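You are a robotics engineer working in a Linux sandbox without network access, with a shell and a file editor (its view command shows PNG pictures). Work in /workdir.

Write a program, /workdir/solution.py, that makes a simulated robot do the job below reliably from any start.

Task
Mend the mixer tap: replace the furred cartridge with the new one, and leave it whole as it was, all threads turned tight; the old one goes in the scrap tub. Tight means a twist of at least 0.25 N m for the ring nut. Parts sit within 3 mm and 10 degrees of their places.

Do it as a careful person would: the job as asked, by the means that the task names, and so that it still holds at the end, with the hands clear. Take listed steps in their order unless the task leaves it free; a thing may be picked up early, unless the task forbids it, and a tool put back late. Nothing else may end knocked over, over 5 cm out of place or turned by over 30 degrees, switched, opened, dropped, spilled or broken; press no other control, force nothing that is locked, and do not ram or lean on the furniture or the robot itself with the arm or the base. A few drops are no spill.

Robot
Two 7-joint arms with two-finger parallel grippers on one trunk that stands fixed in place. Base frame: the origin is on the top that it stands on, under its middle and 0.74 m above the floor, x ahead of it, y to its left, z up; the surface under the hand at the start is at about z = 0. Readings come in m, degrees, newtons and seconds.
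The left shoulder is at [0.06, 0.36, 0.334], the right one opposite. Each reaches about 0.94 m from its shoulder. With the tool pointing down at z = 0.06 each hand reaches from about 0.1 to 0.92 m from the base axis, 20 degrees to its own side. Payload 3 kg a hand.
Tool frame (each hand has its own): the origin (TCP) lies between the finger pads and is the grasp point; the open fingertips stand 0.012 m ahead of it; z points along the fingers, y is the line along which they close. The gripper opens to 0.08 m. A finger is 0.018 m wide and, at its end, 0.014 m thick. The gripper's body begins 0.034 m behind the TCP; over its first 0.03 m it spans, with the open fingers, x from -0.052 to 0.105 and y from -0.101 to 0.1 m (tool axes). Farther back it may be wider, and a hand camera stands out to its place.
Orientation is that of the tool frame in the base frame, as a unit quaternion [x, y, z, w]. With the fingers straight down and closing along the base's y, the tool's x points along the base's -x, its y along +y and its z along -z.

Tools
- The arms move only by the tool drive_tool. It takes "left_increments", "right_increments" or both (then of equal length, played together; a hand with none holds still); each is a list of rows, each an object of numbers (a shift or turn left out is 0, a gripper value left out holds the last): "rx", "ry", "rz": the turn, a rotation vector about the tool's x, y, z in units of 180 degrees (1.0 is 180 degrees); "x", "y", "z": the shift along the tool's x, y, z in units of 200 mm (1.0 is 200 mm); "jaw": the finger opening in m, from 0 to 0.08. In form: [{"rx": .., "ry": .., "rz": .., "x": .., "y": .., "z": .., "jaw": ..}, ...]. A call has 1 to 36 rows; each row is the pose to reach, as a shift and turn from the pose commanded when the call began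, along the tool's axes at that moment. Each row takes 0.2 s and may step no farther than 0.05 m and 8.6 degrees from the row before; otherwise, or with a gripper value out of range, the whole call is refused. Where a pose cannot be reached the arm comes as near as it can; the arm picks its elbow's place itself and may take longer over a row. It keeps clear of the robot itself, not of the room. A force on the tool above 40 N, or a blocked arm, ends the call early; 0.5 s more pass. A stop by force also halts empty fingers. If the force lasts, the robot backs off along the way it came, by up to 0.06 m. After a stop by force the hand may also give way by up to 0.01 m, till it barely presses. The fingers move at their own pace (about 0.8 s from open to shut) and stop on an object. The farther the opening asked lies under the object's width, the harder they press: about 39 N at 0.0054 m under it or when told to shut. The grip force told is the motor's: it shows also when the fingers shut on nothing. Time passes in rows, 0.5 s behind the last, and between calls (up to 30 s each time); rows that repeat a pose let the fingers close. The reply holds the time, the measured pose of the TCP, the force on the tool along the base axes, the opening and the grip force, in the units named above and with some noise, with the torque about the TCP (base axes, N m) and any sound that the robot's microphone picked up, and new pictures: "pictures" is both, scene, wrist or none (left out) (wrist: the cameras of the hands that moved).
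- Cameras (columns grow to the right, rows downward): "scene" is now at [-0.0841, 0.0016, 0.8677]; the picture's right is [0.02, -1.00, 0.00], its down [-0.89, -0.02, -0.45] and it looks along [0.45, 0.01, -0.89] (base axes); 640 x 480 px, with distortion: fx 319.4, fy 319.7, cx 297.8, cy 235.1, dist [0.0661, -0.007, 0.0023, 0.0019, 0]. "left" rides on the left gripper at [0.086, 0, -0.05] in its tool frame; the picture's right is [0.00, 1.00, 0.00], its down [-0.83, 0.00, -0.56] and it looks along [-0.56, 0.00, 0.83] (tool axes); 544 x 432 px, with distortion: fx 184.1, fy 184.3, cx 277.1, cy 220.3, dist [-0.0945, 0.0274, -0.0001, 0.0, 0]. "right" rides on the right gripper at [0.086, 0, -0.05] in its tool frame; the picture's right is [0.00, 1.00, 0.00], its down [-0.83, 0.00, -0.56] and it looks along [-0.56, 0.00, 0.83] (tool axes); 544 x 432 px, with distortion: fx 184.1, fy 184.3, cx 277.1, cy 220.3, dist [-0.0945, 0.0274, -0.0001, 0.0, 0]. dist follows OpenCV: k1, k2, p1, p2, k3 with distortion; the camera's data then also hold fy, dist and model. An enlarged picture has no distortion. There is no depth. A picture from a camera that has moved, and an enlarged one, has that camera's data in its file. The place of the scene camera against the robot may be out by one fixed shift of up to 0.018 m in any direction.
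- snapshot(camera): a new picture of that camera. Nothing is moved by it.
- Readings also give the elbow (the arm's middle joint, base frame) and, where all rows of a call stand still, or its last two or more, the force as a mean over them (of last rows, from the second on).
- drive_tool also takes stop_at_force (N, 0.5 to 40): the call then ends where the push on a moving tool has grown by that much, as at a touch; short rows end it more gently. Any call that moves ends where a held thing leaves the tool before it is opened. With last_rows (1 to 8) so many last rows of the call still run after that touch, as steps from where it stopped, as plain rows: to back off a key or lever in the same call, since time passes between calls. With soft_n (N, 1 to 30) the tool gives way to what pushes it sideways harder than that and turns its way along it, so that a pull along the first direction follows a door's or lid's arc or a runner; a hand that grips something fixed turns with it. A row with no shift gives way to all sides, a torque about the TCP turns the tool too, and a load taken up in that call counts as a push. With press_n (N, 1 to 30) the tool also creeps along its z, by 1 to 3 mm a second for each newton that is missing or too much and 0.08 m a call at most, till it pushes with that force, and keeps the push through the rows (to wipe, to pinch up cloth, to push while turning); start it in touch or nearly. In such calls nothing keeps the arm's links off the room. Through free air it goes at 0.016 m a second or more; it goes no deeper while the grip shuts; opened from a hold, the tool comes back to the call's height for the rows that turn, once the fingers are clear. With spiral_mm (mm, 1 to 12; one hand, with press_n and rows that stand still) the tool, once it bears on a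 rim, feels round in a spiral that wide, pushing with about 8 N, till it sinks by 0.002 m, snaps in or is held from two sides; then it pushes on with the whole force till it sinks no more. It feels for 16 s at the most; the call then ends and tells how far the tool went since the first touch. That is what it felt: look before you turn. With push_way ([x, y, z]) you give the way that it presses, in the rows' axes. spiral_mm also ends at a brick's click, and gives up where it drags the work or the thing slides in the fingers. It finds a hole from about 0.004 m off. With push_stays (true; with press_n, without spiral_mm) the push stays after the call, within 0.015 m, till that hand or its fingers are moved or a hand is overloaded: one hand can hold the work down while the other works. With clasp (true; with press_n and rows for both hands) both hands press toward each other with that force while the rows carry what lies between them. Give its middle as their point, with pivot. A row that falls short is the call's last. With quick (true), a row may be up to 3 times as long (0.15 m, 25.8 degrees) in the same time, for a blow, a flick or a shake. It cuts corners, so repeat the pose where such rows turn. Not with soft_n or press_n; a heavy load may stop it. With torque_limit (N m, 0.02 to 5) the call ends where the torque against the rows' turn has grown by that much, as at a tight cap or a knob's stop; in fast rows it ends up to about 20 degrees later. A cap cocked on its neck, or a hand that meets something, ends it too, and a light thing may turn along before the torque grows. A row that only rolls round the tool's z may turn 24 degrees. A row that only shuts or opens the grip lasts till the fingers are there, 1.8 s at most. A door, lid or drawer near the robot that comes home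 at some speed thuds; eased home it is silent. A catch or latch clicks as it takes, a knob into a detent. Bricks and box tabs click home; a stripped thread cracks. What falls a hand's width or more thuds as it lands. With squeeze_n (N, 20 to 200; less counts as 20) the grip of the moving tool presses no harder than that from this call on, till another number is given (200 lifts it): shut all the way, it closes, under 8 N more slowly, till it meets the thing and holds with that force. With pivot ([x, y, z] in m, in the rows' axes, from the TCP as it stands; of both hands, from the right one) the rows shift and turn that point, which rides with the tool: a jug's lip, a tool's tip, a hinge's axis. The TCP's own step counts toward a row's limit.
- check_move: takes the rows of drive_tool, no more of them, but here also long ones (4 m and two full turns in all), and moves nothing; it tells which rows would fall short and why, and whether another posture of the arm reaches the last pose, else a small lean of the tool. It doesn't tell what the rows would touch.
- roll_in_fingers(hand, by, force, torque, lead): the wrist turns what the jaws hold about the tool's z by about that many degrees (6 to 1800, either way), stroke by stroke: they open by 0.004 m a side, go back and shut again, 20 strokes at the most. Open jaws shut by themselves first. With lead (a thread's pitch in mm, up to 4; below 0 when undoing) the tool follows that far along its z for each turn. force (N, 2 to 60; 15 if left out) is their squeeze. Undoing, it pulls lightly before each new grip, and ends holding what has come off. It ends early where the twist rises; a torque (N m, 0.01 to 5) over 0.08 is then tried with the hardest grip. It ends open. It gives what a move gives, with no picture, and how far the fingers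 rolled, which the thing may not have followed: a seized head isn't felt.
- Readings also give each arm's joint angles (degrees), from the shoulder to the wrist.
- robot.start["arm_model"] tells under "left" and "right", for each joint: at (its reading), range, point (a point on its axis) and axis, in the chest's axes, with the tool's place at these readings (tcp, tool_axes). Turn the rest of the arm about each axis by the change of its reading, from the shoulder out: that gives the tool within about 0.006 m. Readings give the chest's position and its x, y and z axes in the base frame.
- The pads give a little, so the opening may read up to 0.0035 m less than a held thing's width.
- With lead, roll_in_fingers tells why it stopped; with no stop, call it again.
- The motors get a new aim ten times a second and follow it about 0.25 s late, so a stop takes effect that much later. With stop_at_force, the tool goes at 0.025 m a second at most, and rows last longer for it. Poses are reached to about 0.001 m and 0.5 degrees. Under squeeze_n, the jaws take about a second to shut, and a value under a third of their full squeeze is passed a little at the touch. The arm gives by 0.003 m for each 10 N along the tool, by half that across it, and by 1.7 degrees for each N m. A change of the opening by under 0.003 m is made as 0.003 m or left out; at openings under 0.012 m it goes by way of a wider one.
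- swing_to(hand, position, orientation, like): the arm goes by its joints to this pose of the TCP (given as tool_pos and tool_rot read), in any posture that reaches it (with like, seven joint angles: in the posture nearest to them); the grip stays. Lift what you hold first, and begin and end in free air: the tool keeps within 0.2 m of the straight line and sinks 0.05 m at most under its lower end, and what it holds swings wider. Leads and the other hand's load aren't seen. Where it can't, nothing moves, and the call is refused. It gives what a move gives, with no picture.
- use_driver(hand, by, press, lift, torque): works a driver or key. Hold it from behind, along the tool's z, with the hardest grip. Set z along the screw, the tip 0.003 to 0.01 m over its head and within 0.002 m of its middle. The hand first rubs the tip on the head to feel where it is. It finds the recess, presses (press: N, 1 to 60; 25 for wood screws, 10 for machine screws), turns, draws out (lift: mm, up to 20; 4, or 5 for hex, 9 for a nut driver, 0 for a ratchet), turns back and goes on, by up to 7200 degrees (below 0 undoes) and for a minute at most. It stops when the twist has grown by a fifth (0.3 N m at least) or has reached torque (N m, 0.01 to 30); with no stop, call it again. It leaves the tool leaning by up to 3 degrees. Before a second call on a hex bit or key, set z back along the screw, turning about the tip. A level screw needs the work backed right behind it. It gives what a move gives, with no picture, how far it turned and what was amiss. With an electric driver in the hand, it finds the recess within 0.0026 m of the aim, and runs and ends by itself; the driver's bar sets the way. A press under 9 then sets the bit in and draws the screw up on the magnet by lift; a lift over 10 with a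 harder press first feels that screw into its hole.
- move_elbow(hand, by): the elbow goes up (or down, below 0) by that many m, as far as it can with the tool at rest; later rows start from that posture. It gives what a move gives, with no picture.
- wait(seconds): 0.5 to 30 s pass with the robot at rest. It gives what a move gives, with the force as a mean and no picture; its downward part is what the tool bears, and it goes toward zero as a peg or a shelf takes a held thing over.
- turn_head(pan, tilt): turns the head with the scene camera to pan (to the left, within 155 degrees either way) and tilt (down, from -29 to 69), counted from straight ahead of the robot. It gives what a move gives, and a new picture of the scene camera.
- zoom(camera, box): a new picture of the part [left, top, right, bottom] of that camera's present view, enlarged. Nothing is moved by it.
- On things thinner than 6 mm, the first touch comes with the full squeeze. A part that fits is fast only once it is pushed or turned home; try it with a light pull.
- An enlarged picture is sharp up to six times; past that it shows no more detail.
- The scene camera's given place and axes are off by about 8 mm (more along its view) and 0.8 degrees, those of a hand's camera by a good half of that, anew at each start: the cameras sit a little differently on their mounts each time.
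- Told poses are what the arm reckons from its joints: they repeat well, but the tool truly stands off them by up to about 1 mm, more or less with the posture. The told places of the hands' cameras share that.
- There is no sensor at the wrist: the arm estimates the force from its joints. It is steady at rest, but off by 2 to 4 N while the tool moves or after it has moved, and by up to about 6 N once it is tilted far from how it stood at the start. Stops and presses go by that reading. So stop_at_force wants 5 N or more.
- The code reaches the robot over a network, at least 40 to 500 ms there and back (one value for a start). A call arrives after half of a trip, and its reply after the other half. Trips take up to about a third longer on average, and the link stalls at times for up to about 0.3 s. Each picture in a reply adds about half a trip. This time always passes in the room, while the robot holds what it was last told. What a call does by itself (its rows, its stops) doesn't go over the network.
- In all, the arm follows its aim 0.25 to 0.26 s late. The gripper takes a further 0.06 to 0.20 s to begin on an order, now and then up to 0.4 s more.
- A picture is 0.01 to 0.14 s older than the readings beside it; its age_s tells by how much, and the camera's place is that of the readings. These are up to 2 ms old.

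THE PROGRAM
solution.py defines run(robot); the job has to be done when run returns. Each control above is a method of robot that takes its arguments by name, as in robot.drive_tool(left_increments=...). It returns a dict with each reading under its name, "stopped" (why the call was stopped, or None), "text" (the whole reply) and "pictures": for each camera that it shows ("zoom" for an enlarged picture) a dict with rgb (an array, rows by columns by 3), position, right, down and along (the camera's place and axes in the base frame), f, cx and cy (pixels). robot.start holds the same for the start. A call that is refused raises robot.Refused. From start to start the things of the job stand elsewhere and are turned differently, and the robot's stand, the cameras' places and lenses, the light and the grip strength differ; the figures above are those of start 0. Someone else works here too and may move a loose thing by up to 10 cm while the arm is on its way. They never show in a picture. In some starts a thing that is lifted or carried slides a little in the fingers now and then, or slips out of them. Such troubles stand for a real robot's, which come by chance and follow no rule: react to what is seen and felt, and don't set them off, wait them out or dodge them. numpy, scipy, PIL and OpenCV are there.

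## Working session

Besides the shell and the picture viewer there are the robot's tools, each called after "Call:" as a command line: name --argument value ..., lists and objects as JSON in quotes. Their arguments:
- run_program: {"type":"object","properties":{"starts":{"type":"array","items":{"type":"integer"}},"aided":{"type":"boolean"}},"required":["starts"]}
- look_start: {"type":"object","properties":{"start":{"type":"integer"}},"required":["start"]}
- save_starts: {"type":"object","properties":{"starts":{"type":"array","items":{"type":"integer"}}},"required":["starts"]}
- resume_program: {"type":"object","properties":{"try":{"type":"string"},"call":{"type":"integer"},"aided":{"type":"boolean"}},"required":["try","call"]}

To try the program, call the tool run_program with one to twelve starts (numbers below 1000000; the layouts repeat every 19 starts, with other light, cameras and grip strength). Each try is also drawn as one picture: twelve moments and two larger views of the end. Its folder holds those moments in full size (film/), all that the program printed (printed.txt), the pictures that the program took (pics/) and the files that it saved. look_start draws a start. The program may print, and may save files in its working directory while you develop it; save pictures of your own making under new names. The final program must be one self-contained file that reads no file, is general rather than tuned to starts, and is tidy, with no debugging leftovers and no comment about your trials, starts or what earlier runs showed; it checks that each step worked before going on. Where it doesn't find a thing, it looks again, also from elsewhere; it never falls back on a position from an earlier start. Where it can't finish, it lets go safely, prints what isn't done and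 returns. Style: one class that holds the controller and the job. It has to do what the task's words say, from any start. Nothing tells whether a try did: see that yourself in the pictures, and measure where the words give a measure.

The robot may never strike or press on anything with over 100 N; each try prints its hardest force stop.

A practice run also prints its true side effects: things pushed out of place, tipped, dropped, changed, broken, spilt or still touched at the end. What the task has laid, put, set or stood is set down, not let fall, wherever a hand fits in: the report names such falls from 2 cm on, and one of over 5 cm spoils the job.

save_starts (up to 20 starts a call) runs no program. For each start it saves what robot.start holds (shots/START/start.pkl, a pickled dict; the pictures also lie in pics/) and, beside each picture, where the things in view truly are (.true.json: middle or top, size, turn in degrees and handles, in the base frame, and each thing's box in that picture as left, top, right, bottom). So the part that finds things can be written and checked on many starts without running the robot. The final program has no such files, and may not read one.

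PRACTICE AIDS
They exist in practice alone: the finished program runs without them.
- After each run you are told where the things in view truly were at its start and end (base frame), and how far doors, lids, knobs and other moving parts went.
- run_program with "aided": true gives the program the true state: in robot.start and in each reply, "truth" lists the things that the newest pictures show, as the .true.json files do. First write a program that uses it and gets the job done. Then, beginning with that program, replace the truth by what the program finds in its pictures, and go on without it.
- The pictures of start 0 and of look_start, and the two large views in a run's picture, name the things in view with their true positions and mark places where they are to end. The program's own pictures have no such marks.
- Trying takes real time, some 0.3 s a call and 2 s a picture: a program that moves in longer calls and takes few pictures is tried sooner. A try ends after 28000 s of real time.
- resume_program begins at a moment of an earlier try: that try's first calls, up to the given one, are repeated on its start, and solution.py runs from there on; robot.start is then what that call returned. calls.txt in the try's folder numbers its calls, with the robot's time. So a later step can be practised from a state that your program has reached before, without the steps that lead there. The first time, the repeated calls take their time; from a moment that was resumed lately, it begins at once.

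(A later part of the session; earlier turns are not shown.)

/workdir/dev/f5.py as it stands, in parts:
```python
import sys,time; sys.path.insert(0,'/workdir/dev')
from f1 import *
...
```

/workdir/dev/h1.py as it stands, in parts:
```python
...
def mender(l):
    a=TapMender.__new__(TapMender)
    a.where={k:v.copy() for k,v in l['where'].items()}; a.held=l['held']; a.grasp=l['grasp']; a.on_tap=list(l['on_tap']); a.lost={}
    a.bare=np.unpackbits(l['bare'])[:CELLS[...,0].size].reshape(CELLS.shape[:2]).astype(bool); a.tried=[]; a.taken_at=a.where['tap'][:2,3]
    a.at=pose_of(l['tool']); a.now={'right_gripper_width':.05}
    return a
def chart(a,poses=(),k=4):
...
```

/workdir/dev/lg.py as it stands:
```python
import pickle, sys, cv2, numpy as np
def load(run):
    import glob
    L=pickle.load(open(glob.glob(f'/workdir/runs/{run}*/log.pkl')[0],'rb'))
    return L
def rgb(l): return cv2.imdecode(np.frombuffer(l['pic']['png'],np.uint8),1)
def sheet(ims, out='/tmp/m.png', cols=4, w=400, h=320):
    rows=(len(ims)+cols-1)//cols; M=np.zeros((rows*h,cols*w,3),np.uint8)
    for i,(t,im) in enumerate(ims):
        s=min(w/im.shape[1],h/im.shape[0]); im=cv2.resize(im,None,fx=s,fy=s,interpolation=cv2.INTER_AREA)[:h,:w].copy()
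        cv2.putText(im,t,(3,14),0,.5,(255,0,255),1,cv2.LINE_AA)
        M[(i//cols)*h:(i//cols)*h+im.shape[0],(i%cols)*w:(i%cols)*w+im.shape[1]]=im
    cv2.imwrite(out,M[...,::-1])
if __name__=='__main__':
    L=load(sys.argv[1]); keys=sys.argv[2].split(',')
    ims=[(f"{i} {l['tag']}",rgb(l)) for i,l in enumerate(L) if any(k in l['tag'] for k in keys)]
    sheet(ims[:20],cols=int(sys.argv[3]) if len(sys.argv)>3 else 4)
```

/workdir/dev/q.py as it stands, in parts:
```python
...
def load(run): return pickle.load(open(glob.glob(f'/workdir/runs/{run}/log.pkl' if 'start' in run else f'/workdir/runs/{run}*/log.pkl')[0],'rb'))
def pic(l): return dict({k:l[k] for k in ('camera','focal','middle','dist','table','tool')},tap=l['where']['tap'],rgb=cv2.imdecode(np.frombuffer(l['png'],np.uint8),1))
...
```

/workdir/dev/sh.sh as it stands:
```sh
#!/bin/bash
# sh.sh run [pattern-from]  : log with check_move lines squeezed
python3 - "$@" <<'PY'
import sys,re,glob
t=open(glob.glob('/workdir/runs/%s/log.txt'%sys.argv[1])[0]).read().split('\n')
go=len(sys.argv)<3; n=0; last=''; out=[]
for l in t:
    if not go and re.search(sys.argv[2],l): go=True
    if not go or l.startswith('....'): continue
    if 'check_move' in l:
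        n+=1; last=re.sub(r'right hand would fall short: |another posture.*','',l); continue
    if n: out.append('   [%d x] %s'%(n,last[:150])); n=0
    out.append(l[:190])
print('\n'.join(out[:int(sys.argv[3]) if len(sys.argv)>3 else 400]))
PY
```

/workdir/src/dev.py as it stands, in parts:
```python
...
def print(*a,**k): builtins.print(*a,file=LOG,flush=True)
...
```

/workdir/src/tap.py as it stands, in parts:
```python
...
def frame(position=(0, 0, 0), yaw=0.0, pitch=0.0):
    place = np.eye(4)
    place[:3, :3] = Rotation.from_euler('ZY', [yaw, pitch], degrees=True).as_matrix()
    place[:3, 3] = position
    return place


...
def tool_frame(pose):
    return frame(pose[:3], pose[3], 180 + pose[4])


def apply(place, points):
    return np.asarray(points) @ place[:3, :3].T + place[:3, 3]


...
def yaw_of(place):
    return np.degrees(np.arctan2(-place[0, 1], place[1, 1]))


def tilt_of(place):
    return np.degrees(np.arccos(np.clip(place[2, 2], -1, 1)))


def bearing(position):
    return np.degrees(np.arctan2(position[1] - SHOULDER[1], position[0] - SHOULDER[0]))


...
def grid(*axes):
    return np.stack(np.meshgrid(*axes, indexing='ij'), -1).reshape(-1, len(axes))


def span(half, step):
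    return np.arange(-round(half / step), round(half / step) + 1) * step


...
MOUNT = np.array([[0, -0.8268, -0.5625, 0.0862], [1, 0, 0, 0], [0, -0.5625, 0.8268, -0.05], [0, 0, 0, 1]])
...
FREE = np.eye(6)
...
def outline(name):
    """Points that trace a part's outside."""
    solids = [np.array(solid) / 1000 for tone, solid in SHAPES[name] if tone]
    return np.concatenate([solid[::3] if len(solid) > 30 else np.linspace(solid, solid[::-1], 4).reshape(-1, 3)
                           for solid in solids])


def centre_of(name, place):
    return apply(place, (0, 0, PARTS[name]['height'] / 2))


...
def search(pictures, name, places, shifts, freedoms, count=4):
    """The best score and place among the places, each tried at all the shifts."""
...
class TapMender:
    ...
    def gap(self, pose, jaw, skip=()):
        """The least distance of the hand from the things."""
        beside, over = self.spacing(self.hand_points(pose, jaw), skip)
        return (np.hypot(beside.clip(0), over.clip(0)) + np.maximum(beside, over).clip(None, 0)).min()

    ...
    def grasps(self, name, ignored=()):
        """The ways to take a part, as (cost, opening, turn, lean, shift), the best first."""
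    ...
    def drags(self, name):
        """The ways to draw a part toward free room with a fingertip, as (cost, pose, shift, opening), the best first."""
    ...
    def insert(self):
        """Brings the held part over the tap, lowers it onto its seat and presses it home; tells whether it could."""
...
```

View /tmp/m.png

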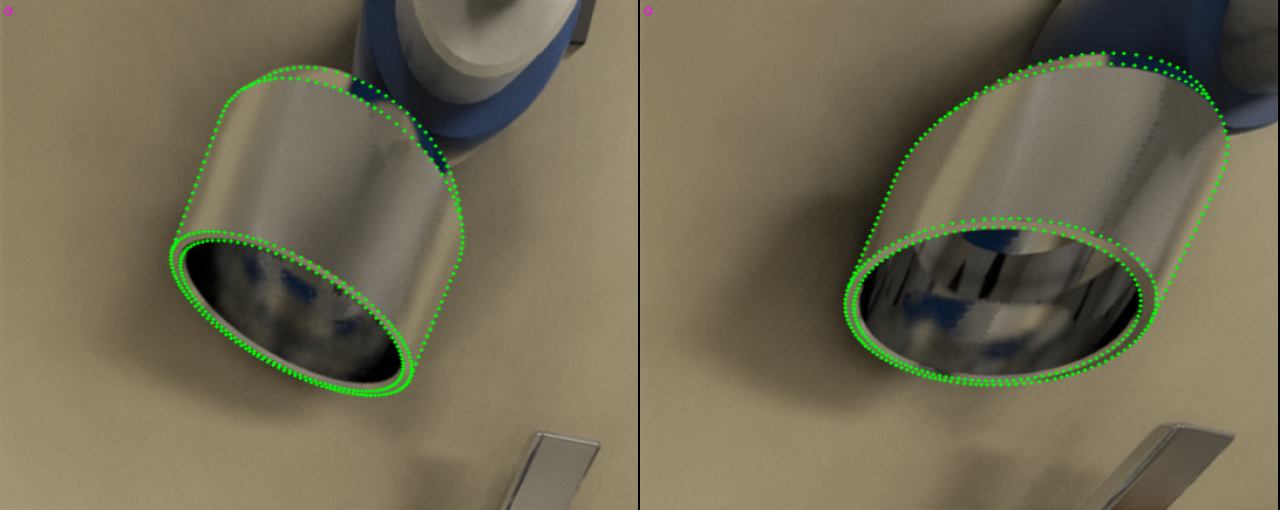

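```bash
cd /workdir; cat dev/f5.py; cat > dev/k1.py <<'E'
import sys,time; sys.path.insert(0,'/workdir/dev')
from q import *
L=load('049_start238'); I=[l for l in L if l['tag'].endswith('inspect') and 165<l['call']<620]
def leaning(pictures,name,point,step=8,n=16):
    places=[frame(yaw=h,pitch=t) for t in range(0,181,step) for h in np.arange(0,360,step/max(np.sin(np.radians(t)),.02))]
    places=[frame(point-np.r_[centre_of(name,p)[:2],apply(p,outline(name))[:,2].min()])@p for p in places]
    return search(pictures,name,places,grid(span(.024,.003),span(.024,.003),[0]),FREE,n)
for a,b in zip(I,I[1:]):
    if b['call']-a['call']>5: continue
    P=[pic(a),pic(b)]
    for pt in ([.2965,-.1618,0],[.28,-.1579,0]):
        t=time.time(); q,p=leaning(P,'dome',np.array(pt)); print(a['call'],b['call'],'%.2f'%q,centre_of('dome',p),round(tilt_of(p)),'%.1f s'%(time.time()-t))
E
python dev/k1.py
```

```text
import sys,time; sys.path.insert(0,'/workdir/dev')
from f1 import *
out={}
for i,s in enumerate(S):
    name=s['name']; c=np.array(s['truth']['centre']); point=np.r_[c[:2],support(s['close'][0],c)]
    pictures=views(s)
    if name=='handle': point=np.r_[centre_of(name,identify(pictures[:1],name,point,.045)[1])[:2],point[2]]
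    t0=time.time(); f=propped(pictures,name,point); t0=time.time()-t0
    ok=abs(tilt_of(f[1])-s['truth']['tilt'])<8 and np.linalg.norm(cen(name,f[1])-c)<.004
    print(i,name,len(pictures),s['truth']['tilt'],'q %.2f tilt %.0f'%(f[0],tilt_of(f[1])),'%.1fs'%t0,'' if ok and f[0]>GOOD else 'BAD',flush=True)
    if ok: out[i]=f[1]
pickle.dump(out,open('/tmp/fits2.pkl','wb'))
170 174 0.48 [ 0.2932 -0.1649  0.0279] 118 6.1 s
170 174 0.60 [ 0.2928 -0.1613  0.0281] 115 5.8 s
186 190 0.60 [ 0.2931 -0.1613  0.0275] 114 5.2 s
186 190 0.62 [ 0.293  -0.1613  0.028 ] 115 5.4 s
212 216 0.62 [ 0.2931 -0.1616  0.0279] 114 5.3 s
212 216 0.65 [ 0.293  -0.1617  0.0273] 114 5.3 s
227 231 0.41 [ 0.294  -0.1623  0.0255] 18 5.8 s
227 231 0.60 [ 0.2929 -0.1616  0.0283] 114 6.2 s
243 247 0.37 [ 0.2943 -0.1556  0.0295] 114 6.5 s
243 247 0.64 [ 0.2927 -0.162   0.028 ] 115 6.0 s
269 273 0.65 [ 0.2935 -0.1618  0.029 ] 117 5.6 s
269 273 0.59 [ 0.2926 -0.1615  0.0281] 114 6.2 s
287 291 0.64 [ 0.2932 -0.162   0.028 ] 117 6.9 s
287 291 0.64 [ 0.2935 -0.1615  0.0285] 117 7.1 s
346 350 0.62 [ 0.2927 -0.1614  0.0275] 115 6.9 s
346 350 0.65 [ 0.2936 -0.1619  0.0283] 117 6.2 s
362 366 0.64 [ 0.2929 -0.1621  0.028 ] 117 6.1 s
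362 366 0.64 [ 0.2933 -0.1615  0.0281] 117 6.2 s
377 381 0.00 [ 0.2725 -0.1858  0.0288] 120 6.3 s
377 381 0.00 [ 0.256  -0.1819  0.0288] 120 5.9 s
381 385 0.26 [ 0.2973 -0.1644  0.0278] 71 6.4 s
381 385 0.34 [ 0.2929 -0.1618  0.0269] 115 6.7 s
385 389 0.66 [ 0.2935 -0.162   0.029 ] 117 6.9 s
385 389 0.59 [ 0.2928 -0.1615  0.028 ] 114 7.1 s
398 402 0.62 [ 0.2929 -0.1616  0.028 ] 114 7.1 s
398 402 0.67 [ 0.2928 -0.1613  0.0273] 115 7.1 s
427 431 0.59 [ 0.2929 -0.1615  0.0276] 115 6.8 s
427 431 0.60 [ 0.2928 -0.1616  0.028 ] 115 6.3 s
445 449 0.65 [ 0.2935 -0.162   0.0289] 117 6.4 s
445 449 0.65 [ 0.2935 -0.162   0.0289] 117 6.9 s
459 463 0.00 [ 0.2725 -0.1858  0.0293] 112 6.2 s
459 463 0.00 [ 0.256  -0.1819  0.0293] 112 6.3 s
504 508 0.65 [ 0.2936 -0.1617  0.0283] 117 7.0 s
504 508 0.61 [ 0.2927 -0.1613  0.0275] 115 6.5 s
519 523 0.61 [ 0.293  -0.1616  0.0284] 114 6.4 s
519 523 0.66 [ 0.2936 -0.162   0.0287] 117 6.2 s
535 539 0.66 [ 0.2935 -0.1619  0.0287] 117 6.2 s
535 539 0.67 [ 0.2935 -0.1618  0.0287] 117 6.2 s
550 554 0.00 [ 0.2725 -0.1858  0.0288] 120 5.6 s
550 554 0.00 [ 0.256  -0.1819  0.0288] 120 5.8 s
554 558 0.26 [ 0.2972 -0.1644  0.0278] 71 5.8 s
554 558 0.34 [ 0.2929 -0.1618  0.0268] 115 5.8 s
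558 562 0.65 [ 0.2934 -0.1616  0.0293] 117 6.5 s
558 562 0.65 [ 0.2934 -0.1616  0.0293] 117 6.3 s
571 575 0.62 [ 0.293  -0.1616  0.0279] 114 6.6 s
571 575 0.67 [ 0.2936 -0.162   0.0283] 117 6.1 s
601 605 0.66 [ 0.2936 -0.1618  0.0287] 117 6.0 s
601 605 0.65 [ 0.2936 -0.1618  0.0287] 117 5.3 s
```

```bash
cd /workdir; cmp solution.py src/tap_v3.py && echo same; cp src/tap.py src/tap_v4a.py; (time python dev/f5.py) > /tmp/f5_before.txt 2>&1; grep -c . /tmp/f5_before.txt; grep BAD /tmp/f5_before.txt; tail -4 /tmp/f5_before.txt
```

```text
same
62
0 handle 2 91 q 0.33 tilt 90 15.8s BAD
19 old cartridge 1 46 q 0.57 tilt 24 5.2s BAD

real	4m1.990s
user	4m1.476s
sys	0m0.545s
```

```bash
cd /workdir; dev/sh.sh 049_start229 "STEP scrap" 90 | cut -c1-190
```

```text
 452.6 #241 STEP scrap old cartridge
 459.7 #243   POSTURE False drive_tool [-34.9, -46.3, 72.0, 120.5, 44.1, 81.1, 21.5] []
 467.0 #247   UNWOUND [-132.2, -31.7, 128.8, 142.5, 57.6, 29.1, -52.8] [53.2, -8.6, 1.1, 124.3, 0.1, 63.8, 54.7]
 467.0 #247   options old cartridge 152 [[39.5, 0.049, 0.0, 0.0, 0.0], [44.5, 0.049, -15.0, 0.0, 0.0], [44.5, 0.049, 15.0, 0.0, 0.0]]
 467.0 #248   grasp old cartridge [ 0.049  0.    15.     0.   ] [ 0.3546  0.051   0.2143 -0.2872 15.    ]
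 471.3 #251   look old cartridge q 0.71 at [0.355  0.0511 0.0953] yaw 1.8 tilt 0.0 | err [ 0.7  1.1 -0.2] yaw 2 tilt 0
 482.9 #258   hold old cartridge q 0.75 seen-grasp [-0.4 -0.   0.3] pitch 15.3  err [ 0.3  0.9 -0.2] yaw -0 tilt 0
 494.1 #266       drive_tool heard: thud z 0.2044 F [0.9, 0.4, 2.1] w 0.0797
 496.3 #267   DROPPED ('old cartridge', 'set_down') [ 0.342  -0.0283  0.2046  6.8415 15.0475]
Trying again: the old cartridge slipped out of the fingers.
 504.7 #277   sift old cartridge [[0.305, 0.015], [0.305, 0.11], [0.43, 0.06], [0.44, -0.39]] [0.38 0.37 0.37 0.24] -> [([0.375, 0.091, 0.052], 90), ([0.435, 0.052, 0.017], 90)]
 519.1 #281   inspect old cartridge [0.3364 0.083  0.035 ] [0.64 0.64 0.64] NOT SEEN q 0.64 {'name': 'furred cartridge', 'centre': [0.212, 0.073, 0.016], 'size': [0.035, 0.037, 0.079], 'yaw'
 536.7 #289   inspect old cartridge [0.4004 0.0713 0.035 ] [0.37 0.3  0.31] NOT SEEN q 0.31 {'name': 'furred cartridge', 'centre': [0.212, 0.073, 0.016], 'size': [0.035, 0.037, 0.079], 'yaw'
 554.7 #297   sift old cartridge [[0.205, 0.065], [0.315, 0.115], [0.435, -0.39], [0.46, -0.435]] [0.51 0.37 0.23 0.39] -> [([0.25, 0.084, 0.017], 90), ([0.452, -0.408, 0.017], 90), ([0.305,
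 575.0 #305   inspect old cartridge [0.2127 0.072  0.    ] [0.58 0.61 0.6 ] q 0.65 at [0.2492 0.0851 0.0174] yaw 18.0 tilt 90.0 | err [-0.1 -1.1  0.7] yaw 0 tilt 90
 575.0 #305   LOSE old cartridge ['pick']
 591.2 #309   inspect old cartridge [0.2116 0.0729 0.    ] [] q 0.72 at [0.2486 0.0853 0.0174] yaw 18.2 tilt 90.0 | err [-1.2  0.9  0.6] yaw 0 tilt 90
 591.2 #309   options old cartridge 12 [[421.145, 0.064, 165.0, -30.0, -0.006], [461.145, 0.048, 165.0, -30.0, -0.006], [568.825, 0.065, -15.0, 45.0, 0.006]]
 591.2 #310   grasp old cartridge [  0.0636 165.     -30.      -0.006 ] [  0.1942   0.069    0.0747   3.2542 -30.    ]
 601.6 #311   POSTURE True drive_tool [154.7, 25.0, -73.0, 150.9, -19.6, 17.5, 99.9] ['pick']
 606.0 #315   look old cartridge q 0.73 at [0.2486 0.085  0.0171] yaw 18.0 tilt 90.0 | err [-1.3  0.8  0.4] yaw -0 tilt 90
 616.3 #321   hold old cartridge q 0.73 seen-grasp [-3.  -0.   2.4] pitch 60.1  err [-6.4  0.8  0.4] yaw 1 tilt 90
   [1 x]  621.9 #326       check_move row 4, 7, 8, 9, 10, 11, 12, 13, 14, 15, 16, 17, 18, 19, 20, 21, 22, 23 (row 4: joint 1 at its end (1 is at the shoulder);
 636.0 #328   POSTURE False drive_tool [86.5, -76.9, -83.5, 134.2, -56.4, 69.9, -53.1] ['park', 'set_down']
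 638.1 #329   POSTURE True drive_tool [90.6, -83.4, -106.0, 130.3, -71.5, 57.7, -59.2] ['park', 'set_down']
 643.1 #333   hold old cartridge q 0.42 seen-grasp [ 2.2 -0.2 11.5] pitch 45.7  err [ 0.8 11.2 20.5] yaw 58 tilt 23
 643.1 #333   GRASP UNSEEN
 646.4 #335       drive_tool stopped in row 2 : force z 0.0647 F [0.4, 0.9, 2.0] w 0.0232
 648.1 #336       drive_tool stopped in row 3 : force z 0.0646 F [0.3, 0.3, 0.5] w 0.0233
 648.1 #336   descend False over 44.4 side [ 0.5 -0.4] [  0.55    -0.365    0.0202  90.     -26.7921]
 660.0 #343   hold old cartridge q 0.46 seen-grasp [ 3.6  1.8 13.4] pitch 43.2  err [ 5.7  8.2 20. ] yaw 58 tilt 22
 660.0 #343   SLID 8.1 [6.4 1.4 9.9] [-22.9  17.1  15.4]
 670.7 #349   hold old cartridge q 0.46 seen-grasp [-4.2  0.3  5.1] pitch 42.8  err [ 8.3  4.8 21.4] yaw -1 tilt 17
 670.7 #349   SLID 0.7 [ 0.2 -0.2  0.6] [-2.1  0.6  2.2]
 674.2 #351       drive_tool stopped in row 4 : force z 0.0633 F [0.4, 1.7, 2.4] w 0.0232
 676.0 #352       drive_tool stopped in row 4 : force z 0.0632 F [2.4, 0.5, 0.1] w 0.0232
 676.0 #352   descend False over 36.7 side [-0.2  0.1] [  0.505   -0.38     0.0265  30.     -31.6743]
 682.8 #357   hold old cartridge q 0.48 seen-grasp [-4.8  0.5  5.6] pitch 41.9  err [ 9.8 -0.2 20.4] yaw -10 tilt 16
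 686.6 #359       drive_tool stopped in row 4 : force z 0.0631 F [0.7, -1.1, 2.8] w 0.0231
 688.5 #360       drive_tool stopped in row 4 : force z 0.0631 F [1.7, -0.3, 2.9] w 0.0231
 688.5 #360   descend False over 36.4 side [-0.6 -0.4] [  0.64    -0.485    0.0267   0.     -32.1289]
Trying again: there is no place to set the old cartridge down.
   [6 x]  688.5 #368       check_move row 4, 5, 6, 7, 8, 9, 10, 11, 12, 13, 14, 15, 16, 17, 18, 19, 20, 21, 22, 23, 24, 25 (row 4: joint 5, 6 at its end (1 is 
 700.1 #372   hold old cartridge q 0.45 seen-grasp [-3.5  0.6  4.1] pitch 42.2  err [ 9.6  0.2 20.8] yaw -10 tilt 16
 703.8 #374       drive_tool stopped in row 4 : force z 0.0629 F [1.4, 0.1, 3.3] w 0.0231
 705.7 #375       drive_tool stopped in row 4 : force z 0.0629 F [0.8, -1.0, 3.4] w 0.0231
 705.7 #375   descend False over 36.2 side [0.4 0.1] [  0.61    -0.53     0.0267  -0.     -32.1289]
 717.1 #382   hold old cartridge q 0.42 seen-grasp [-4.6  0.6  3.6] pitch 43.6  err [ 8.8  4.8 20.8] yaw -9 tilt 16
 717.1 #382   GRASP UNSEEN
 720.8 #384       drive_tool stopped in row 4 : force z 0.063 F [2.9, 0.2, 1.3] w 0.0231
 722.5 #385       drive_tool stopped in row 4 : force z 0.0631 F [2.6, -0.6, -0.6] w 0.0231
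 722.5 #385   descend False over 36.4 side [ 1.  -0.5] [  0.565   -0.485    0.0267  30.     -32.1289]
 731.4 #390   hold old cartridge q 0.47 seen-grasp [-5.3  0.7  5.1] pitch 42.7  err [ 9.3  0.8 20.7] yaw -9 tilt 15
 735.1 #392       drive_tool stopped in row 5 : force z 0.063 F [3.2, 0.3, 3.1] w 0.0231
 737.0 #393       drive_tool stopped in row 5 : force z 0.063 F [2.1, -2.7, 3.1] w 0.0231
 737.0 #393   descend False over 36.3 side [ 0.7 -1. ] [  0.61    -0.53     0.0267  -0.     -32.1289]
 746.8 #400   hold old cartridge q 0.46 seen-grasp [-5.3  0.7  4.5] pitch 43.2  err [ 8.3  4.7 20.3] yaw -9 tilt 15
 750.5 #402       drive_tool stopped in row 4 : force z 0.0628 F [1.8, 2.3, 2.3] w 0.0231
 752.4 #403       drive_tool stopped in row 4 : force z 0.0627 F [2.3, 1.5, 0.6] w 0.0231
 752.4 #403   descend False over 36.0 side [-0.6  0. ] [  0.565   -0.485    0.0267  30.     -32.1289]
Trying again: there is no place to set the old cartridge down.
 761.0 #409   hold old cartridge q 0.47 seen-grasp [-6.   0.7  5.4] pitch 42.5  err [ 8.9 -0.1 21. ] yaw -10 tilt 15
 764.7 #411       drive_tool stopped in row 4 : force z 0.0625 F [2.8, -0.6, 1.7] w 0.0231
 766.5 #412       drive_tool stopped in row 4 : force z 0.0626 F [1.9, -1.7, 0.4] w 0.0231
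 766.5 #412   descend False over 35.9 side [ 0.  -0.6] [  0.61    -0.53     0.0267  -0.     -32.1289]
 776.9 #419   hold old cartridge q 0.46 seen-grasp [-4.5  0.8  4.6] pitch 42.8  err [ 8.2  4.1 20.2] yaw -10 tilt 15
 780.6 #421       drive_tool stopped in row 4 : force z 0.0627 F [2.8, 1.6, 2.6] w 0.0231
 782.5 #422       drive_tool stopped in row 4 : force z 0.0627 F [1.4, 1.4, 2.8] w 0.0231
 782.5 #422   descend False over 36.0 side [-0.2  0.1] [  0.565   -0.485    0.0267  30.     -32.1289]
 789.8 #427   hold old cartridge q 0.47 seen-grasp [-5.3  0.6  4.9] pitch 42.6  err [ 9.1  1.2 19.9] yaw -9 tilt 15
 793.5 #429       drive_tool stopped in row 4 : force z 0.0624 F [0.4, 0.8, 0.6] w 0.0231
 795.4 #430       drive_tool stopped in row 4 : force z 0.0624 F [1.4, 0.0, 2.2] w 0.0231
 795.4 #430   descend False over 35.7 side [ 0.  -0.3] [  0.61    -0.53     0.0267  -0.     -32.1289]
 804.9 #437   hold old cartridge q 0.46 seen-grasp [-4.1  0.7  3.4] pitch 43.3  err [ 8.6  4.2 20. ] yaw -10 tilt 15
 808.5 #439       drive_tool stopped in row 4 : force z 0.0624 F [0.8, 0.6, 0.3] w 0.0231
 810.4 #440       drive_tool stopped in row 4 : force z 0.0624 F [1.0, 1.3, 0.1] w 0.0231
 810.4 #440   descend False over 35.7 side [ 0.4 -0.1] [  0.565   -0.485    0.0267  30.     -32.1289]
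Trying again: there is no place to set the old cartridge down.
 818.1 #446   hold old cartridge q 0.48 seen-grasp [-4.9  0.6  4.9] pitch 42.1  err [ 8.4  0.4 19.6] yaw -8 tilt 14
 818.1 #446   SLID 0.8 [ 0.3 -0.  -0.1] [-2.3  0.8  2.5]
 821.8 #448       drive_tool stopped in row 4 : force z 0.062 F [2.3, 0.9, -0.1] w 0.0231
 823.4 #449       drive_tool stopped in row 3 : force z 0.0621 F [1.0, -0.8, 3.4] w 0.0231
 823.4 #449   descend False over 35.4 side [0.5 0.4] [  0.61    -0.53     0.0267  -0.     -32.1289]
 833.4 #456   hold old cartridge q 0.48 seen-grasp [-3.   0.8  4.8] pitch 40.8  err [ 7.1  3.9 20.8] yaw -22 tilt 13
 833.4 #456   SLID 0.9 [0.6 0.3 0.7] [ 2.6  1.2 -2.9]
 837.2 #458       drive_tool stopped in row 5 : force z 0.0616 F [2.4, 1.1, 0.4] w 0.0231
 838.9 #459       drive_tool stopped in row 4 : force z 0.0616 F [1.7, -0.1, 2.8] w 0.0231
 838.9 #459   descend False over 35.4 side [-0.2 -0.1] [  0.565   -0.485    0.0262  30.     -32.7883]
   [34 x]  838.9 #494       check_move row 4, 5, 6, 7, 8, 9, 10, 11, 12, 13, 14, 15, 16, 17, 18, 19, 20, 21, 22, 23, 24, 25, 26, 27 (row 4: joint 5, 6 at its en
Trying again: there is no place to set the old cartridge down.
```

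```bash
cd /workdir; grep -n "def look_down" -A 9 src/tap.py; dev/sh.sh 049_start237 "DROPPED" 400 | grep -n "adapter" | head -20 | cut -c1-220
```

```text
849:    def look_down(self, point, height, leans=(0, 15, 30)):
850-        """Brings the camera over a point; tells whether it could."""
851-        yaws = sorted(bearing(point) + np.arange(-60, 181, 30), key=lambda yaw: abs(yaw - self.at[3]))
852-        offsets = ((rise, yaw, lean, apply(tool_frame([0, 0, 0, yaw, lean]), self.mount[:3, 3]))
853-                   for rise, lean, yaw in grid((0, 0.05, 0.1), leans, yaws))
854-        return self.look_from(np.r_[np.r_[point[:2], height + rise] - offset, yaw, lean]
855-                              for rise, yaw, lean, offset in offsets)
856-
857-    def look_aslant(self, point):
858-        """Moves the camera from over a point to where it sees that from one side; tells whether it could."""
29: 272.6 #176 STEP take_off adapter
30: 272.6 #176   options adapter 24 [[8.0, 0.039, 0.0, 0.0, 0.0], [38.0, 0.039, 90.0, 0.0, 0.0], [45.5, 0.039, 0.0, 15.0, 0.0]]
31: 272.6 #177   grasp adapter [0.0389 0.     0.     0.    ] [ 0.3551  0.0998  0.219  -0.05   -0.    ]
32: 287.1 #180   look adapter q 0.68 at [0.355  0.0994 0.163 ] yaw -1.3 tilt 0.0 | err [-0.  -0.6  0. ] yaw -1 tilt 0
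33: 294.9 #187   hold adapter q 0.68 seen-grasp [-0.2  0.2 -0.3] pitch 0.8  err [ 0.1 -0.3  0. ] yaw -0 tilt 0
35: 304.2 #196   DROPPED ('adapter', 'set_down') [ 0.355   0.0299  0.2026  0.0049 -0.0382]
36:Trying again: the adapter slipped out of the fingers.
37: 311.2 #206   sift adapter [[0.45, -0.12], [0.465, 0.025], [0.46, 0.05], [0.445, 0.125]] [0.61 0.21 0.45 0.26] -> [([0.455, -0.111, 0.007], 90)]
38: 324.9 #214   inspect adapter [ 0.45   -0.1174  0.    ] [0.77 0.75] q 0.75 at [ 0.4452 -0.1226  0.0074] yaw 51.8 tilt 90.0 | err [ 0.2 -0.3 -0.6] yaw -1 tilt 90
39: 324.9 #214   LOSE adapter ['pick']
40: 331.3 #220   inspect adapter [ 0.4502 -0.1163  0.    ] [] q 0.75 at [ 0.4455 -0.1228  0.0074] yaw 53.2 tilt 90.0 | err [ 0.3 -0.4 -0.6] yaw 0 tilt 90
41: 331.3 #220   options adapter 34 [[458.759, 0.042, -15.0, 0.0, 0.0], [466.246, 0.039, 0.0, 0.0, -0.006], [498.759, 0.026, -15.0, 0.0, 0.0]]
42: 331.3 #221   grasp adapter [  0.0423 -15.       0.       0.    ] [ 0.4503 -0.1164  0.0549 38.1595 -0.    ]
43: 340.1 #224   look adapter q 0.77 at [ 0.4451 -0.1225  0.0079] yaw 53.0 tilt 90.0 | err [-0.1 -0.1 -0.1] yaw 0 tilt 90
44: 345.0 #228   hold adapter q 0.63 seen-grasp [-2.8 -0.2  1.4] pitch 86.9  err [-1.1 -1.1 -0.1] yaw -2 tilt 90
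46:Trying again: the adapter slipped out of the fingers.
47: 358.0 #240   sift adapter [[0.66, -0.185], [0.48, -0.04], [0.465, 0.03], [0.445, -0.495]] [0.8] -> [([0.661, -0.184, 0.016], 180)]
48: 358.0 #240   inspect adapter [ 0.6612 -0.1836  0.    ] [] NOT SEEN q 0.80 {'name': 'stem adapter', 'centre': [0.662, -0.183, 0.009], 'size': [0.015, 0.015, 0.016], 'yaw': 29.0, 'tilt': 176,
49: 362.1 #245   sift adapter [[0.655, -0.185], [0.375, -0.275], [0.48, -0.04], [0.465, 0.03]] [0.85] -> [([0.661, -0.184, 0.016], 180)]
50: 362.1 #245   inspect adapter [ 0.661  -0.1845  0.    ] [] NOT SEEN q 0.85 {'name': 'stem adapter', 'centre': [0.662, -0.183, 0.009], 'size': [0.015, 0.015, 0.016], 'yaw': 29.0, 'tilt': 176,
```

```bash
cd /workdir; dev/sh.sh 049_start235 "DROPPED" 400 | grep -A70 "DROPPED ('old" | cut -c1-190
```

```text
 385.4 #252   DROPPED ('old cartridge', 'set_down') [ 0.3109 -0.049   0.1107 29.4399  0.238 ]
Trying again: the old cartridge slipped out of the fingers.
 392.8 #262   sift old cartridge [[0.25, -0.07], [0.285, -0.065], [0.355, 0.105], [0.305, 0.16]] [0.45 0.43 0.34 0.41] -> [([0.268, -0.062, -0.0], 0), ([0.282, -0.062, 0.0], 0), ([0.323, 0.1
 409.3 #270   inspect old cartridge [ 0.2684 -0.0618  0.    ] [0.46 0.52 0.52] q 0.75 at [ 0.2907 -0.0615  0.016 ] yaw 76.2 tilt 83.9 | err [-0.6 -1.2  1.2] yaw 75 tilt 85
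 409.3 #270   LOSE old cartridge ['pick']
 425.7 #274   inspect old cartridge [ 0.2514 -0.0619  0.    ] [] q 0.67 at [ 0.2908 -0.0614  0.016 ] yaw 9.4 tilt 83.9 | err [-0.5 -0.9  0.5] yaw 8 tilt 85
 425.7 #274   IN THE WAY handle of old cartridge
 425.7 #274   LOSE handle ['pick', 'pick']
 435.0 #278   inspect handle [ 0.3535 -0.0054  0.    ] [] q 0.78 at [ 0.3534 -0.0057 -0.    ] yaw -0.5 tilt 0.0 | err [ 0.9 -0.3  0. ] yaw 0 tilt 0
 435.0 #278   options handle 280 [[28.358, 0.07, 0.0, 0.0, 0.0], [35.009, 0.07, -15.0, 0.0, 0.0], [37.516, 0.07, 15.0, 0.0, 0.0]]
 435.0 #279   grasp handle [0.07 0.   0.   0.  ] [ 0.3534 -0.0057  0.075  -0.5279 -0.    ]
 439.3 #282   look handle q 0.74 at [ 0.3534 -0.0055 -0.    ] yaw -1.3 tilt 0.0 | err [ 0.9  0.3 -0. ] yaw -0 tilt 0
 449.9 #290   hold handle q 0.73 seen-grasp [ 0.5 -0.  -0.2] pitch 0.2  err [ 0.9  0.2 -0. ] yaw -0 tilt 0
 459.9 #297   hold handle q 0.70 seen-grasp [ 0.6 -0.  -0.3] pitch 0.3  err [0.7 0.2 0.1] yaw -0 tilt 1
 465.2 #299   descend True over 0.3 side [ 0.3 -0.2] [ 0.58   -0.245   0.0201  0.0101 -0.1161]
 468.4 #302   look handle q 0.74 at [ 0.5802 -0.2454  0.    ] yaw -0.4 tilt 0.0 | err [ 0.7 -0.1  0. ] yaw -0 tilt 0
 468.4 #302   LOSE old cartridge ['pick']
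 473.2 #306   inspect old cartridge [ 0.2516 -0.0618  0.    ] [] q 0.70 at [ 0.2907 -0.0614  0.016 ] yaw 9.7 tilt 83.9 | err [-0.6 -1.1  0.5] yaw 9 tilt 85
 473.2 #306   options old cartridge 0 []
 473.2 #306   grasp old cartridge NO PLAN
 473.2 #306   DRAG old cartridge 1210 [(np.float64(-0.135), array([ 0.2504, -0.0637,  0.0495, 90.    , -0.    ]), array([0.03 , 0.052, 0.   ]), np.float64(0.0)), (np.float64(-0.133), array([
 505.5 #311       drive_tool stopped in row 22 : force z 0.0505 F [-2.5, 0.1, 1.2] w 0.0
 505.5 #311   LOSE old cartridge ['pick']
 511.7 #314   dragged True [ 0.28   -0.0117  0.0882 89.8379  0.1621]
 515.0 #319   sift old cartridge [[0.27, 0.015], [0.3, 0.01], [0.47, 0.04], [0.49, 0.12]] [0.76] -> [([0.301, 0.011, 0.017], 90)]
 524.6 #327   inspect old cartridge [0.2615 0.0102 0.    ] [0.77 0.78] q 0.78 at [0.3013 0.0112 0.0174] yaw -178.7 tilt 90.0 | err [-0.2 -0.5 -0.2] yaw 0 tilt 90
 524.6 #327   options old cartridge 55 [[231.202, 0.064, -180.0, 45.0, 0.0], [271.202, 0.048, -180.0, 45.0, 0.0], [340.228, 0.064, -180.0, 45.0, 0.006]]
 524.6 #328   grasp old cartridge [   0.0645 -180.       45.        0.    ] [ 0.2503  0.01    0.0744  1.2746 45.    ]
 535.4 #333   look old cartridge q 0.76 at [0.3013 0.0112 0.017 ] yaw -178.8 tilt 90.0 | err [-0.2 -0.4 -0.6] yaw 0 tilt 90
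 540.1 #335       drive_tool stopped in row 12 : force z 0.0205 F [-1.2, -0.6, 2.2] w 0.064
 541.4 #336   descend False over 0.2 side [0.5 1. ] [ 0.2504  0.0102  0.02    1.1548 45.    ]
Trying again: the fingers met something over the old cartridge.
 544.8 #338   LOSE old cartridge ['pick']
 548.4 #342   inspect old cartridge [0.2618 0.0104 0.    ] [] q 0.81 at [0.3017 0.0133 0.0171] yaw 179.1 tilt 90.1 | err [-0.8 -0.8  0. ] yaw -2 tilt 90
 548.4 #342   options old cartridge 44 [[426.033, 0.073, 165.0, 30.0, 0.0], [427.535, 0.073, -15.0, -30.0, 0.0], [436.724, 0.073, -15.0, -15.0, -0.006]]
 548.4 #343   grasp old cartridge [  0.0727 165.      30.       0.    ] [  0.2508   0.0115   0.0744 -12.9988  30.    ]
 558.7 #346   look old cartridge q 0.73 at [0.3018 0.0133 0.017 ] yaw 179.1 tilt 90.1 | err [-0.7 -0.8 -0.1] yaw -2 tilt 90
 571.3 #356   hold old cartridge q 0.48 seen-grasp [-1.8  0.3  3.2] pitch 117.7  err [-4.8  1.6 -1.1] yaw 1 tilt 91
 581.7 #364   hold old cartridge q 0.60 seen-grasp [-3.8 -0.2 -4. ] pitch 122.4  err [-4.5  0.3 -0.8] yaw 20 tilt 90
 581.7 #364   SLID 7.8 [-3.8 -0.2 -4. ] [-18.6  -1.5 -11.4]
 586.8 #370   hold old cartridge q 0.60 seen-grasp [ 0.8 -0.1 -0.6] pitch 122.6  err [-0.1  0.  -0.8] yaw -1 tilt 89
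 592.0 #373       drive_tool stopped in row 6 : force z 0.0177 F [-2.7, 0.9, -0.5] w 0.0244
 592.0 #373   descend True over 0.6 side [ 1.6 -0.5] [ 0.43   -0.395   0.0171  0.     32.3789]
 595.3 #375   LOSE old cartridge ['park']
 603.1 #383   inspect old cartridge [ 0.4483 -0.3956  0.    ] [0.76 0.69] q 0.69 at [ 0.4862 -0.3932  0.0174] yaw -179.6 tilt 90.0 | err [-0.3 -0.7 -0.5] yaw 1 tilt 90
 607.6 #384   LOSE old cartridge ['pick']
 611.1 #388   inspect old cartridge [ 0.4467 -0.393   0.    ] [] q 0.74 at [ 0.4863 -0.3929  0.0174] yaw -0.9 tilt 90.0 | err [-0.2 -0.1 -1. ] yaw -180 tilt 90
 611.1 #388   options old cartridge 242 [[55.549, 0.059, -180.0, 0.0, 0.0], [55.549, 0.059, 0.0, 0.0, 0.0], [95.549, 0.043, -180.0, 0.0, 0.0]]
 611.1 #389   grasp old cartridge [   0.0587 -180.        0.        0.    ] [ 0.4353 -0.3922  0.0745 -0.7985 -0.    ]
 618.3 #392   look old cartridge q 0.65 at [ 0.4863 -0.3931  0.0175] yaw -0.8 tilt 90.0 | err [-0.2 -0.4 -0.9] yaw -180 tilt 90
 626.5 #398   hold old cartridge q 0.73 seen-grasp [ 0.8 -0.3  0.8] pitch 89.3  err [-0.2 -0.2 -0.9] yaw -180 tilt 90
 636.3 #406   hold old cartridge q 0.85 seen-grasp [ 0.4 -0.2  0.9] pitch 89.4  err [-0.5 -0.4 -0.5] yaw -180 tilt 90
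 636.3 #406   SLID 3.9 [-0.  -0.1 -0.2] [-18.   -0.1   0.2]
 641.7 #412   hold old cartridge q 0.80 seen-grasp [-0.1 -0.   1.1] pitch 89.4  err [-0.3 -0.1  0.3] yaw 172 tilt 90
 647.5 #415       drive_tool stopped in row 9 : force z 0.0175 F [-1.7, 0.4, -0.2] w 0.0238
 647.5 #415   descend True over 0.4 side [-0.2  0.5] [ 0.325  -0.005   0.0171  0.      0.0142]
 650.9 #417   LOSE old cartridge ['park']
 658.9 #425   inspect old cartridge [ 0.3365 -0.0045  0.    ] [0.75 0.67] q 0.67 at [ 0.3752 -0.0047  0.0174] yaw 0.2 tilt 90.0 | err [-0.3 -0.6  0.4] yaw -180 tilt 90
 663.4 #426   LOSE old cartridge ['pick']
 666.2 #430   inspect old cartridge [ 0.3357 -0.0049  0.    ] [] q 0.74 at [ 0.3751 -0.0046  0.0174] yaw -0.3 tilt 90.0 | err [-0.4 -0.2 -0. ] yaw 180 tilt 90
 666.2 #430   options old cartridge 258 [[82.006, 0.059, 0.0, 0.0, 0.0], [82.006, 0.059, -180.0, 0.0, 0.0], [109.392, 0.059, -180.0, 15.0, 0.0]]
 666.2 #431   grasp old cartridge [0.0587 0.     0.     0.    ] [  0.3241  -0.0044   0.0745 179.79    -0.    ]
 677.3 #435   look old cartridge q 0.74 at [ 0.3751 -0.0043  0.0165] yaw -0.3 tilt 90.0 | err [-0.4  0.1 -0.8] yaw 180 tilt 90
 686.3 #442   hold old cartridge q 0.73 seen-grasp [-0.4 -0.3  0.1] pitch 88.7  err [-0.4 -0.6 -0.9] yaw 180 tilt 90
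 699.5 #451   hold old cartridge q 0.92 seen-grasp [-0.3 -0.1 -1. ] pitch 90.3  err [ 0.7  0.5 -1.1] yaw 179 tilt 90
 699.5 #451   SLID 7.2 [ 0.   0.1 -0.9] [31.1  1.6  0.3]
 707.0 #457   hold old cartridge q 0.93 seen-grasp [-0.3 -0.2 -0.4] pitch 90.7  err [ 0.6 -0.3 -0.4] yaw -7 tilt 88
 713.2 #460       drive_tool stopped in row 9 : force z 0.0166 F [-2.1, -0.9, -0.2] w 0.0238
 713.2 #460   descend True over -1.0 side [-0.7 -0.5] [ 0.445  -0.38    0.0176  0.     -1.4264]
 716.5 #462   LOSE old cartridge ['park']
 724.2 #470   inspect old cartridge [ 0.4328 -0.3808  0.    ] [0.79 0.82] q 0.82 at [ 0.3932 -0.3807  0.0174] yaw 0.1 tilt 90.0 | err [0.8 0.4 0.5] yaw 0 tilt 90
```

```bash
cd /workdir; cat > dev/k2.py <<'E'
import sys,time; sys.path.insert(0,'/workdir/dev')
from h1 import *
L=load('049_start237'); l=[l for l in L if l['call']<=240][-1]; a=mender(l); a.mount=MOUNT
print({k:(v[:3,3].round(3),round(yaw_of(v))) for k,v in a.where.items()}, a.at)
P=frame([.661,-.184,.016],29,180); a.where['adapter']=P
print('grasps',np.round(a.grasps('adapter')[:5],3)); print('drags',a.drags('adapter')[:3])
del a.where['adapter']
point=np.array([.661,-.184,0])
for h in (.146,.196,.246,.3):
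  for lean in (-30,-15,0,15,30,45):
    print(h,lean,[ (round(yaw),round(a.gap(np.r_[np.r_[point[:2],h]-apply(tool_frame([0,0,0,yaw,lean]),MOUNT[:3,3]),yaw,lean],.08)*1000)) for yaw in bearing(point)+np.arange(-60,181,30)])
cv2.imwrite('/tmp/m.png',chart(a,[point])[...,::-1])
E
python dev/k2.py
```

```text
{'leaflet': (array([0.56 , 0.091, 0.   ]), 11), 'tub': (array([ 0.368, -0.26 ,  0.   ]), 24), 'tap': (array([0.355, 0.1  , 0.   ]), 0), 'old cartridge': (array([0.355, 0.1  , 0.095]), 0), 'nut': (array([0.355, 0.1  , 0.127]), 0), 'dome': (array([0.355, 0.1  , 0.118]), 0), 'ring': (array([0.355, 0.1  , 0.153]), 0), 'wall': (array([0.775, 0.   , 0.   ]), 0), 'new cartridge': (array([0.267, 0.035, 0.   ]), -105), 'handle': (array([ 0.403, -0.5  ,  0.   ]), -119)} [  0.5643  -0.2471   0.244  -41.4058  20.0891]
grasps []
drags [(np.float64(-0.15977222431060756), array([  0.6385,  -0.223 ,   0.028 , 150.    ,  -0.    ]), array([-0.03 , -0.052,  0.   ]), np.float64(0.08)), (np.float64(-0.15599599782643697), array([  0.6837,  -0.224 ,   0.0308, 210.    ,  45.    ]), array([-0.03 , -0.052,  0.   ]), np.float64(0.08)), (np.float64(-0.15299599782643697), array([  0.6355,  -0.2282,   0.028 , 150.    ,  -0.    ]), array([-0.03 , -0.052,  0.   ]), np.float64(0.08))]
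0.146 -30 [(-44, -36), (-14, -17), (16, -23), (46, -46), (76, -46), (106, -38), (136, -41), (166, -35), (196, -8)]
0.146 -15 [(-44, -41), (-14, -26), (16, -28), (46, -45), (76, -45), (106, -43), (136, -45), (166, -36), (196, -3)]
0.146 0 [(-44, -41), (-14, -48), (16, -49), (46, -44), (76, -52), (106, -43), (136, -52), (166, -42), (196, -14)]
0.146 15 [(-44, -83), (-14, -106), (16, -107), (46, -79), (76, -49), (106, -49), (136, -52), (166, -39), (196, -17)]
0.146 30 [(-44, -116), (-14, -150), (16, -150), (46, -110), (76, -43), (106, -39), (136, -46), (166, -46), (196, -18)]
0.146 45 [(-44, -136), (-14, -177), (16, -177), (46, -129), (76, -48), (106, -53), (136, -41), (166, -43), (196, -19)]
0.196 -30 [(-44, -36), (-14, -17), (16, -20), (46, -37), (76, -43), (106, -36), (136, -32), (166, -23), (196, -7)]
0.196 -15 [(-44, -41), (-14, -26), (16, -28), (46, -41), (76, -41), (106, -38), (136, -38), (166, -31), (196, 10)]
0.196 0 [(-44, -41), (-14, -48), (16, -49), (46, -43), (76, -45), (106, -43), (136, -43), (166, -33), (196, 8)]
0.196 15 [(-44, -83), (-14, -106), (16, -107), (46, -79), (76, -45), (106, -43), (136, -50), (166, -39), (196, -6)]
0.196 30 [(-44, -116), (-14, -150), (16, -150), (46, -110), (76, -39), (106, -34), (136, -46), (166, -38), (196, -17)]
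0.196 45 [(-44, -136), (-14, -177), (16, -177), (46, -129), (76, -42), (106, -39), (136, -41), (166, -43), (196, -19)]
0.246 -30 [(-44, -36), (-14, -17), (16, -20), (46, -35), (76, -30), (106, -25), (136, -19), (166, -6), (196, -7)]
0.246 -15 [(-44, -41), (-14, -26), (16, -28), (46, -41), (76, -33), (106, -31), (136, -26), (166, -15), (196, 28)]
0.246 0 [(-44, -41), (-14, -48), (16, -49), (46, -41), (76, -34), (106, -35), (136, -35), (166, -17), (196, 23)]
0.246 15 [(-44, -83), (-14, -106), (16, -107), (46, -79), (76, -33), (106, -38), (136, -39), (166, -22), (196, 15)]
0.246 30 [(-44, -116), (-14, -150), (16, -150), (46, -110), (76, -31), (106, -34), (136, -39), (166, -34), (196, 3)]
0.246 45 [(-44, -136), (-14, -177), (16, -177), (46, -129), (76, -37), (106, -27), (136, -38), (166, -38), (196, -7)]
0.3 -30 [(-44, -36), (-14, -17), (16, -20), (46, -35), (76, -10), (106, 20), (136, -8), (166, -5), (196, -7)]
0.3 -15 [(-44, -41), (-14, -26), (16, -28), (46, -41), (76, -12), (106, -5), (136, -5), (166, 32), (196, 53)]
0.3 0 [(-44, -41), (-14, -48), (16, -49), (46, -41), (76, -24), (106, -19), (136, -18), (166, 10), (196, 43)]
0.3 15 [(-44, -83), (-14, -106), (16, -107), (46, -79), (76, -16), (106, -16), (136, -21), (166, 1), (196, 33)]
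0.3 30 [(-44, -116), (-14, -150), (16, -150), (46, -110), (76, -31), (106, -34), (136, -38), (166, -14), (196, 23)]
0.3 45 [(-44, -136), (-14, -177), (16, -177), (46, -129), (76, -27), (106, -27), (136, -26), (166, -26), (196, 9)]
```

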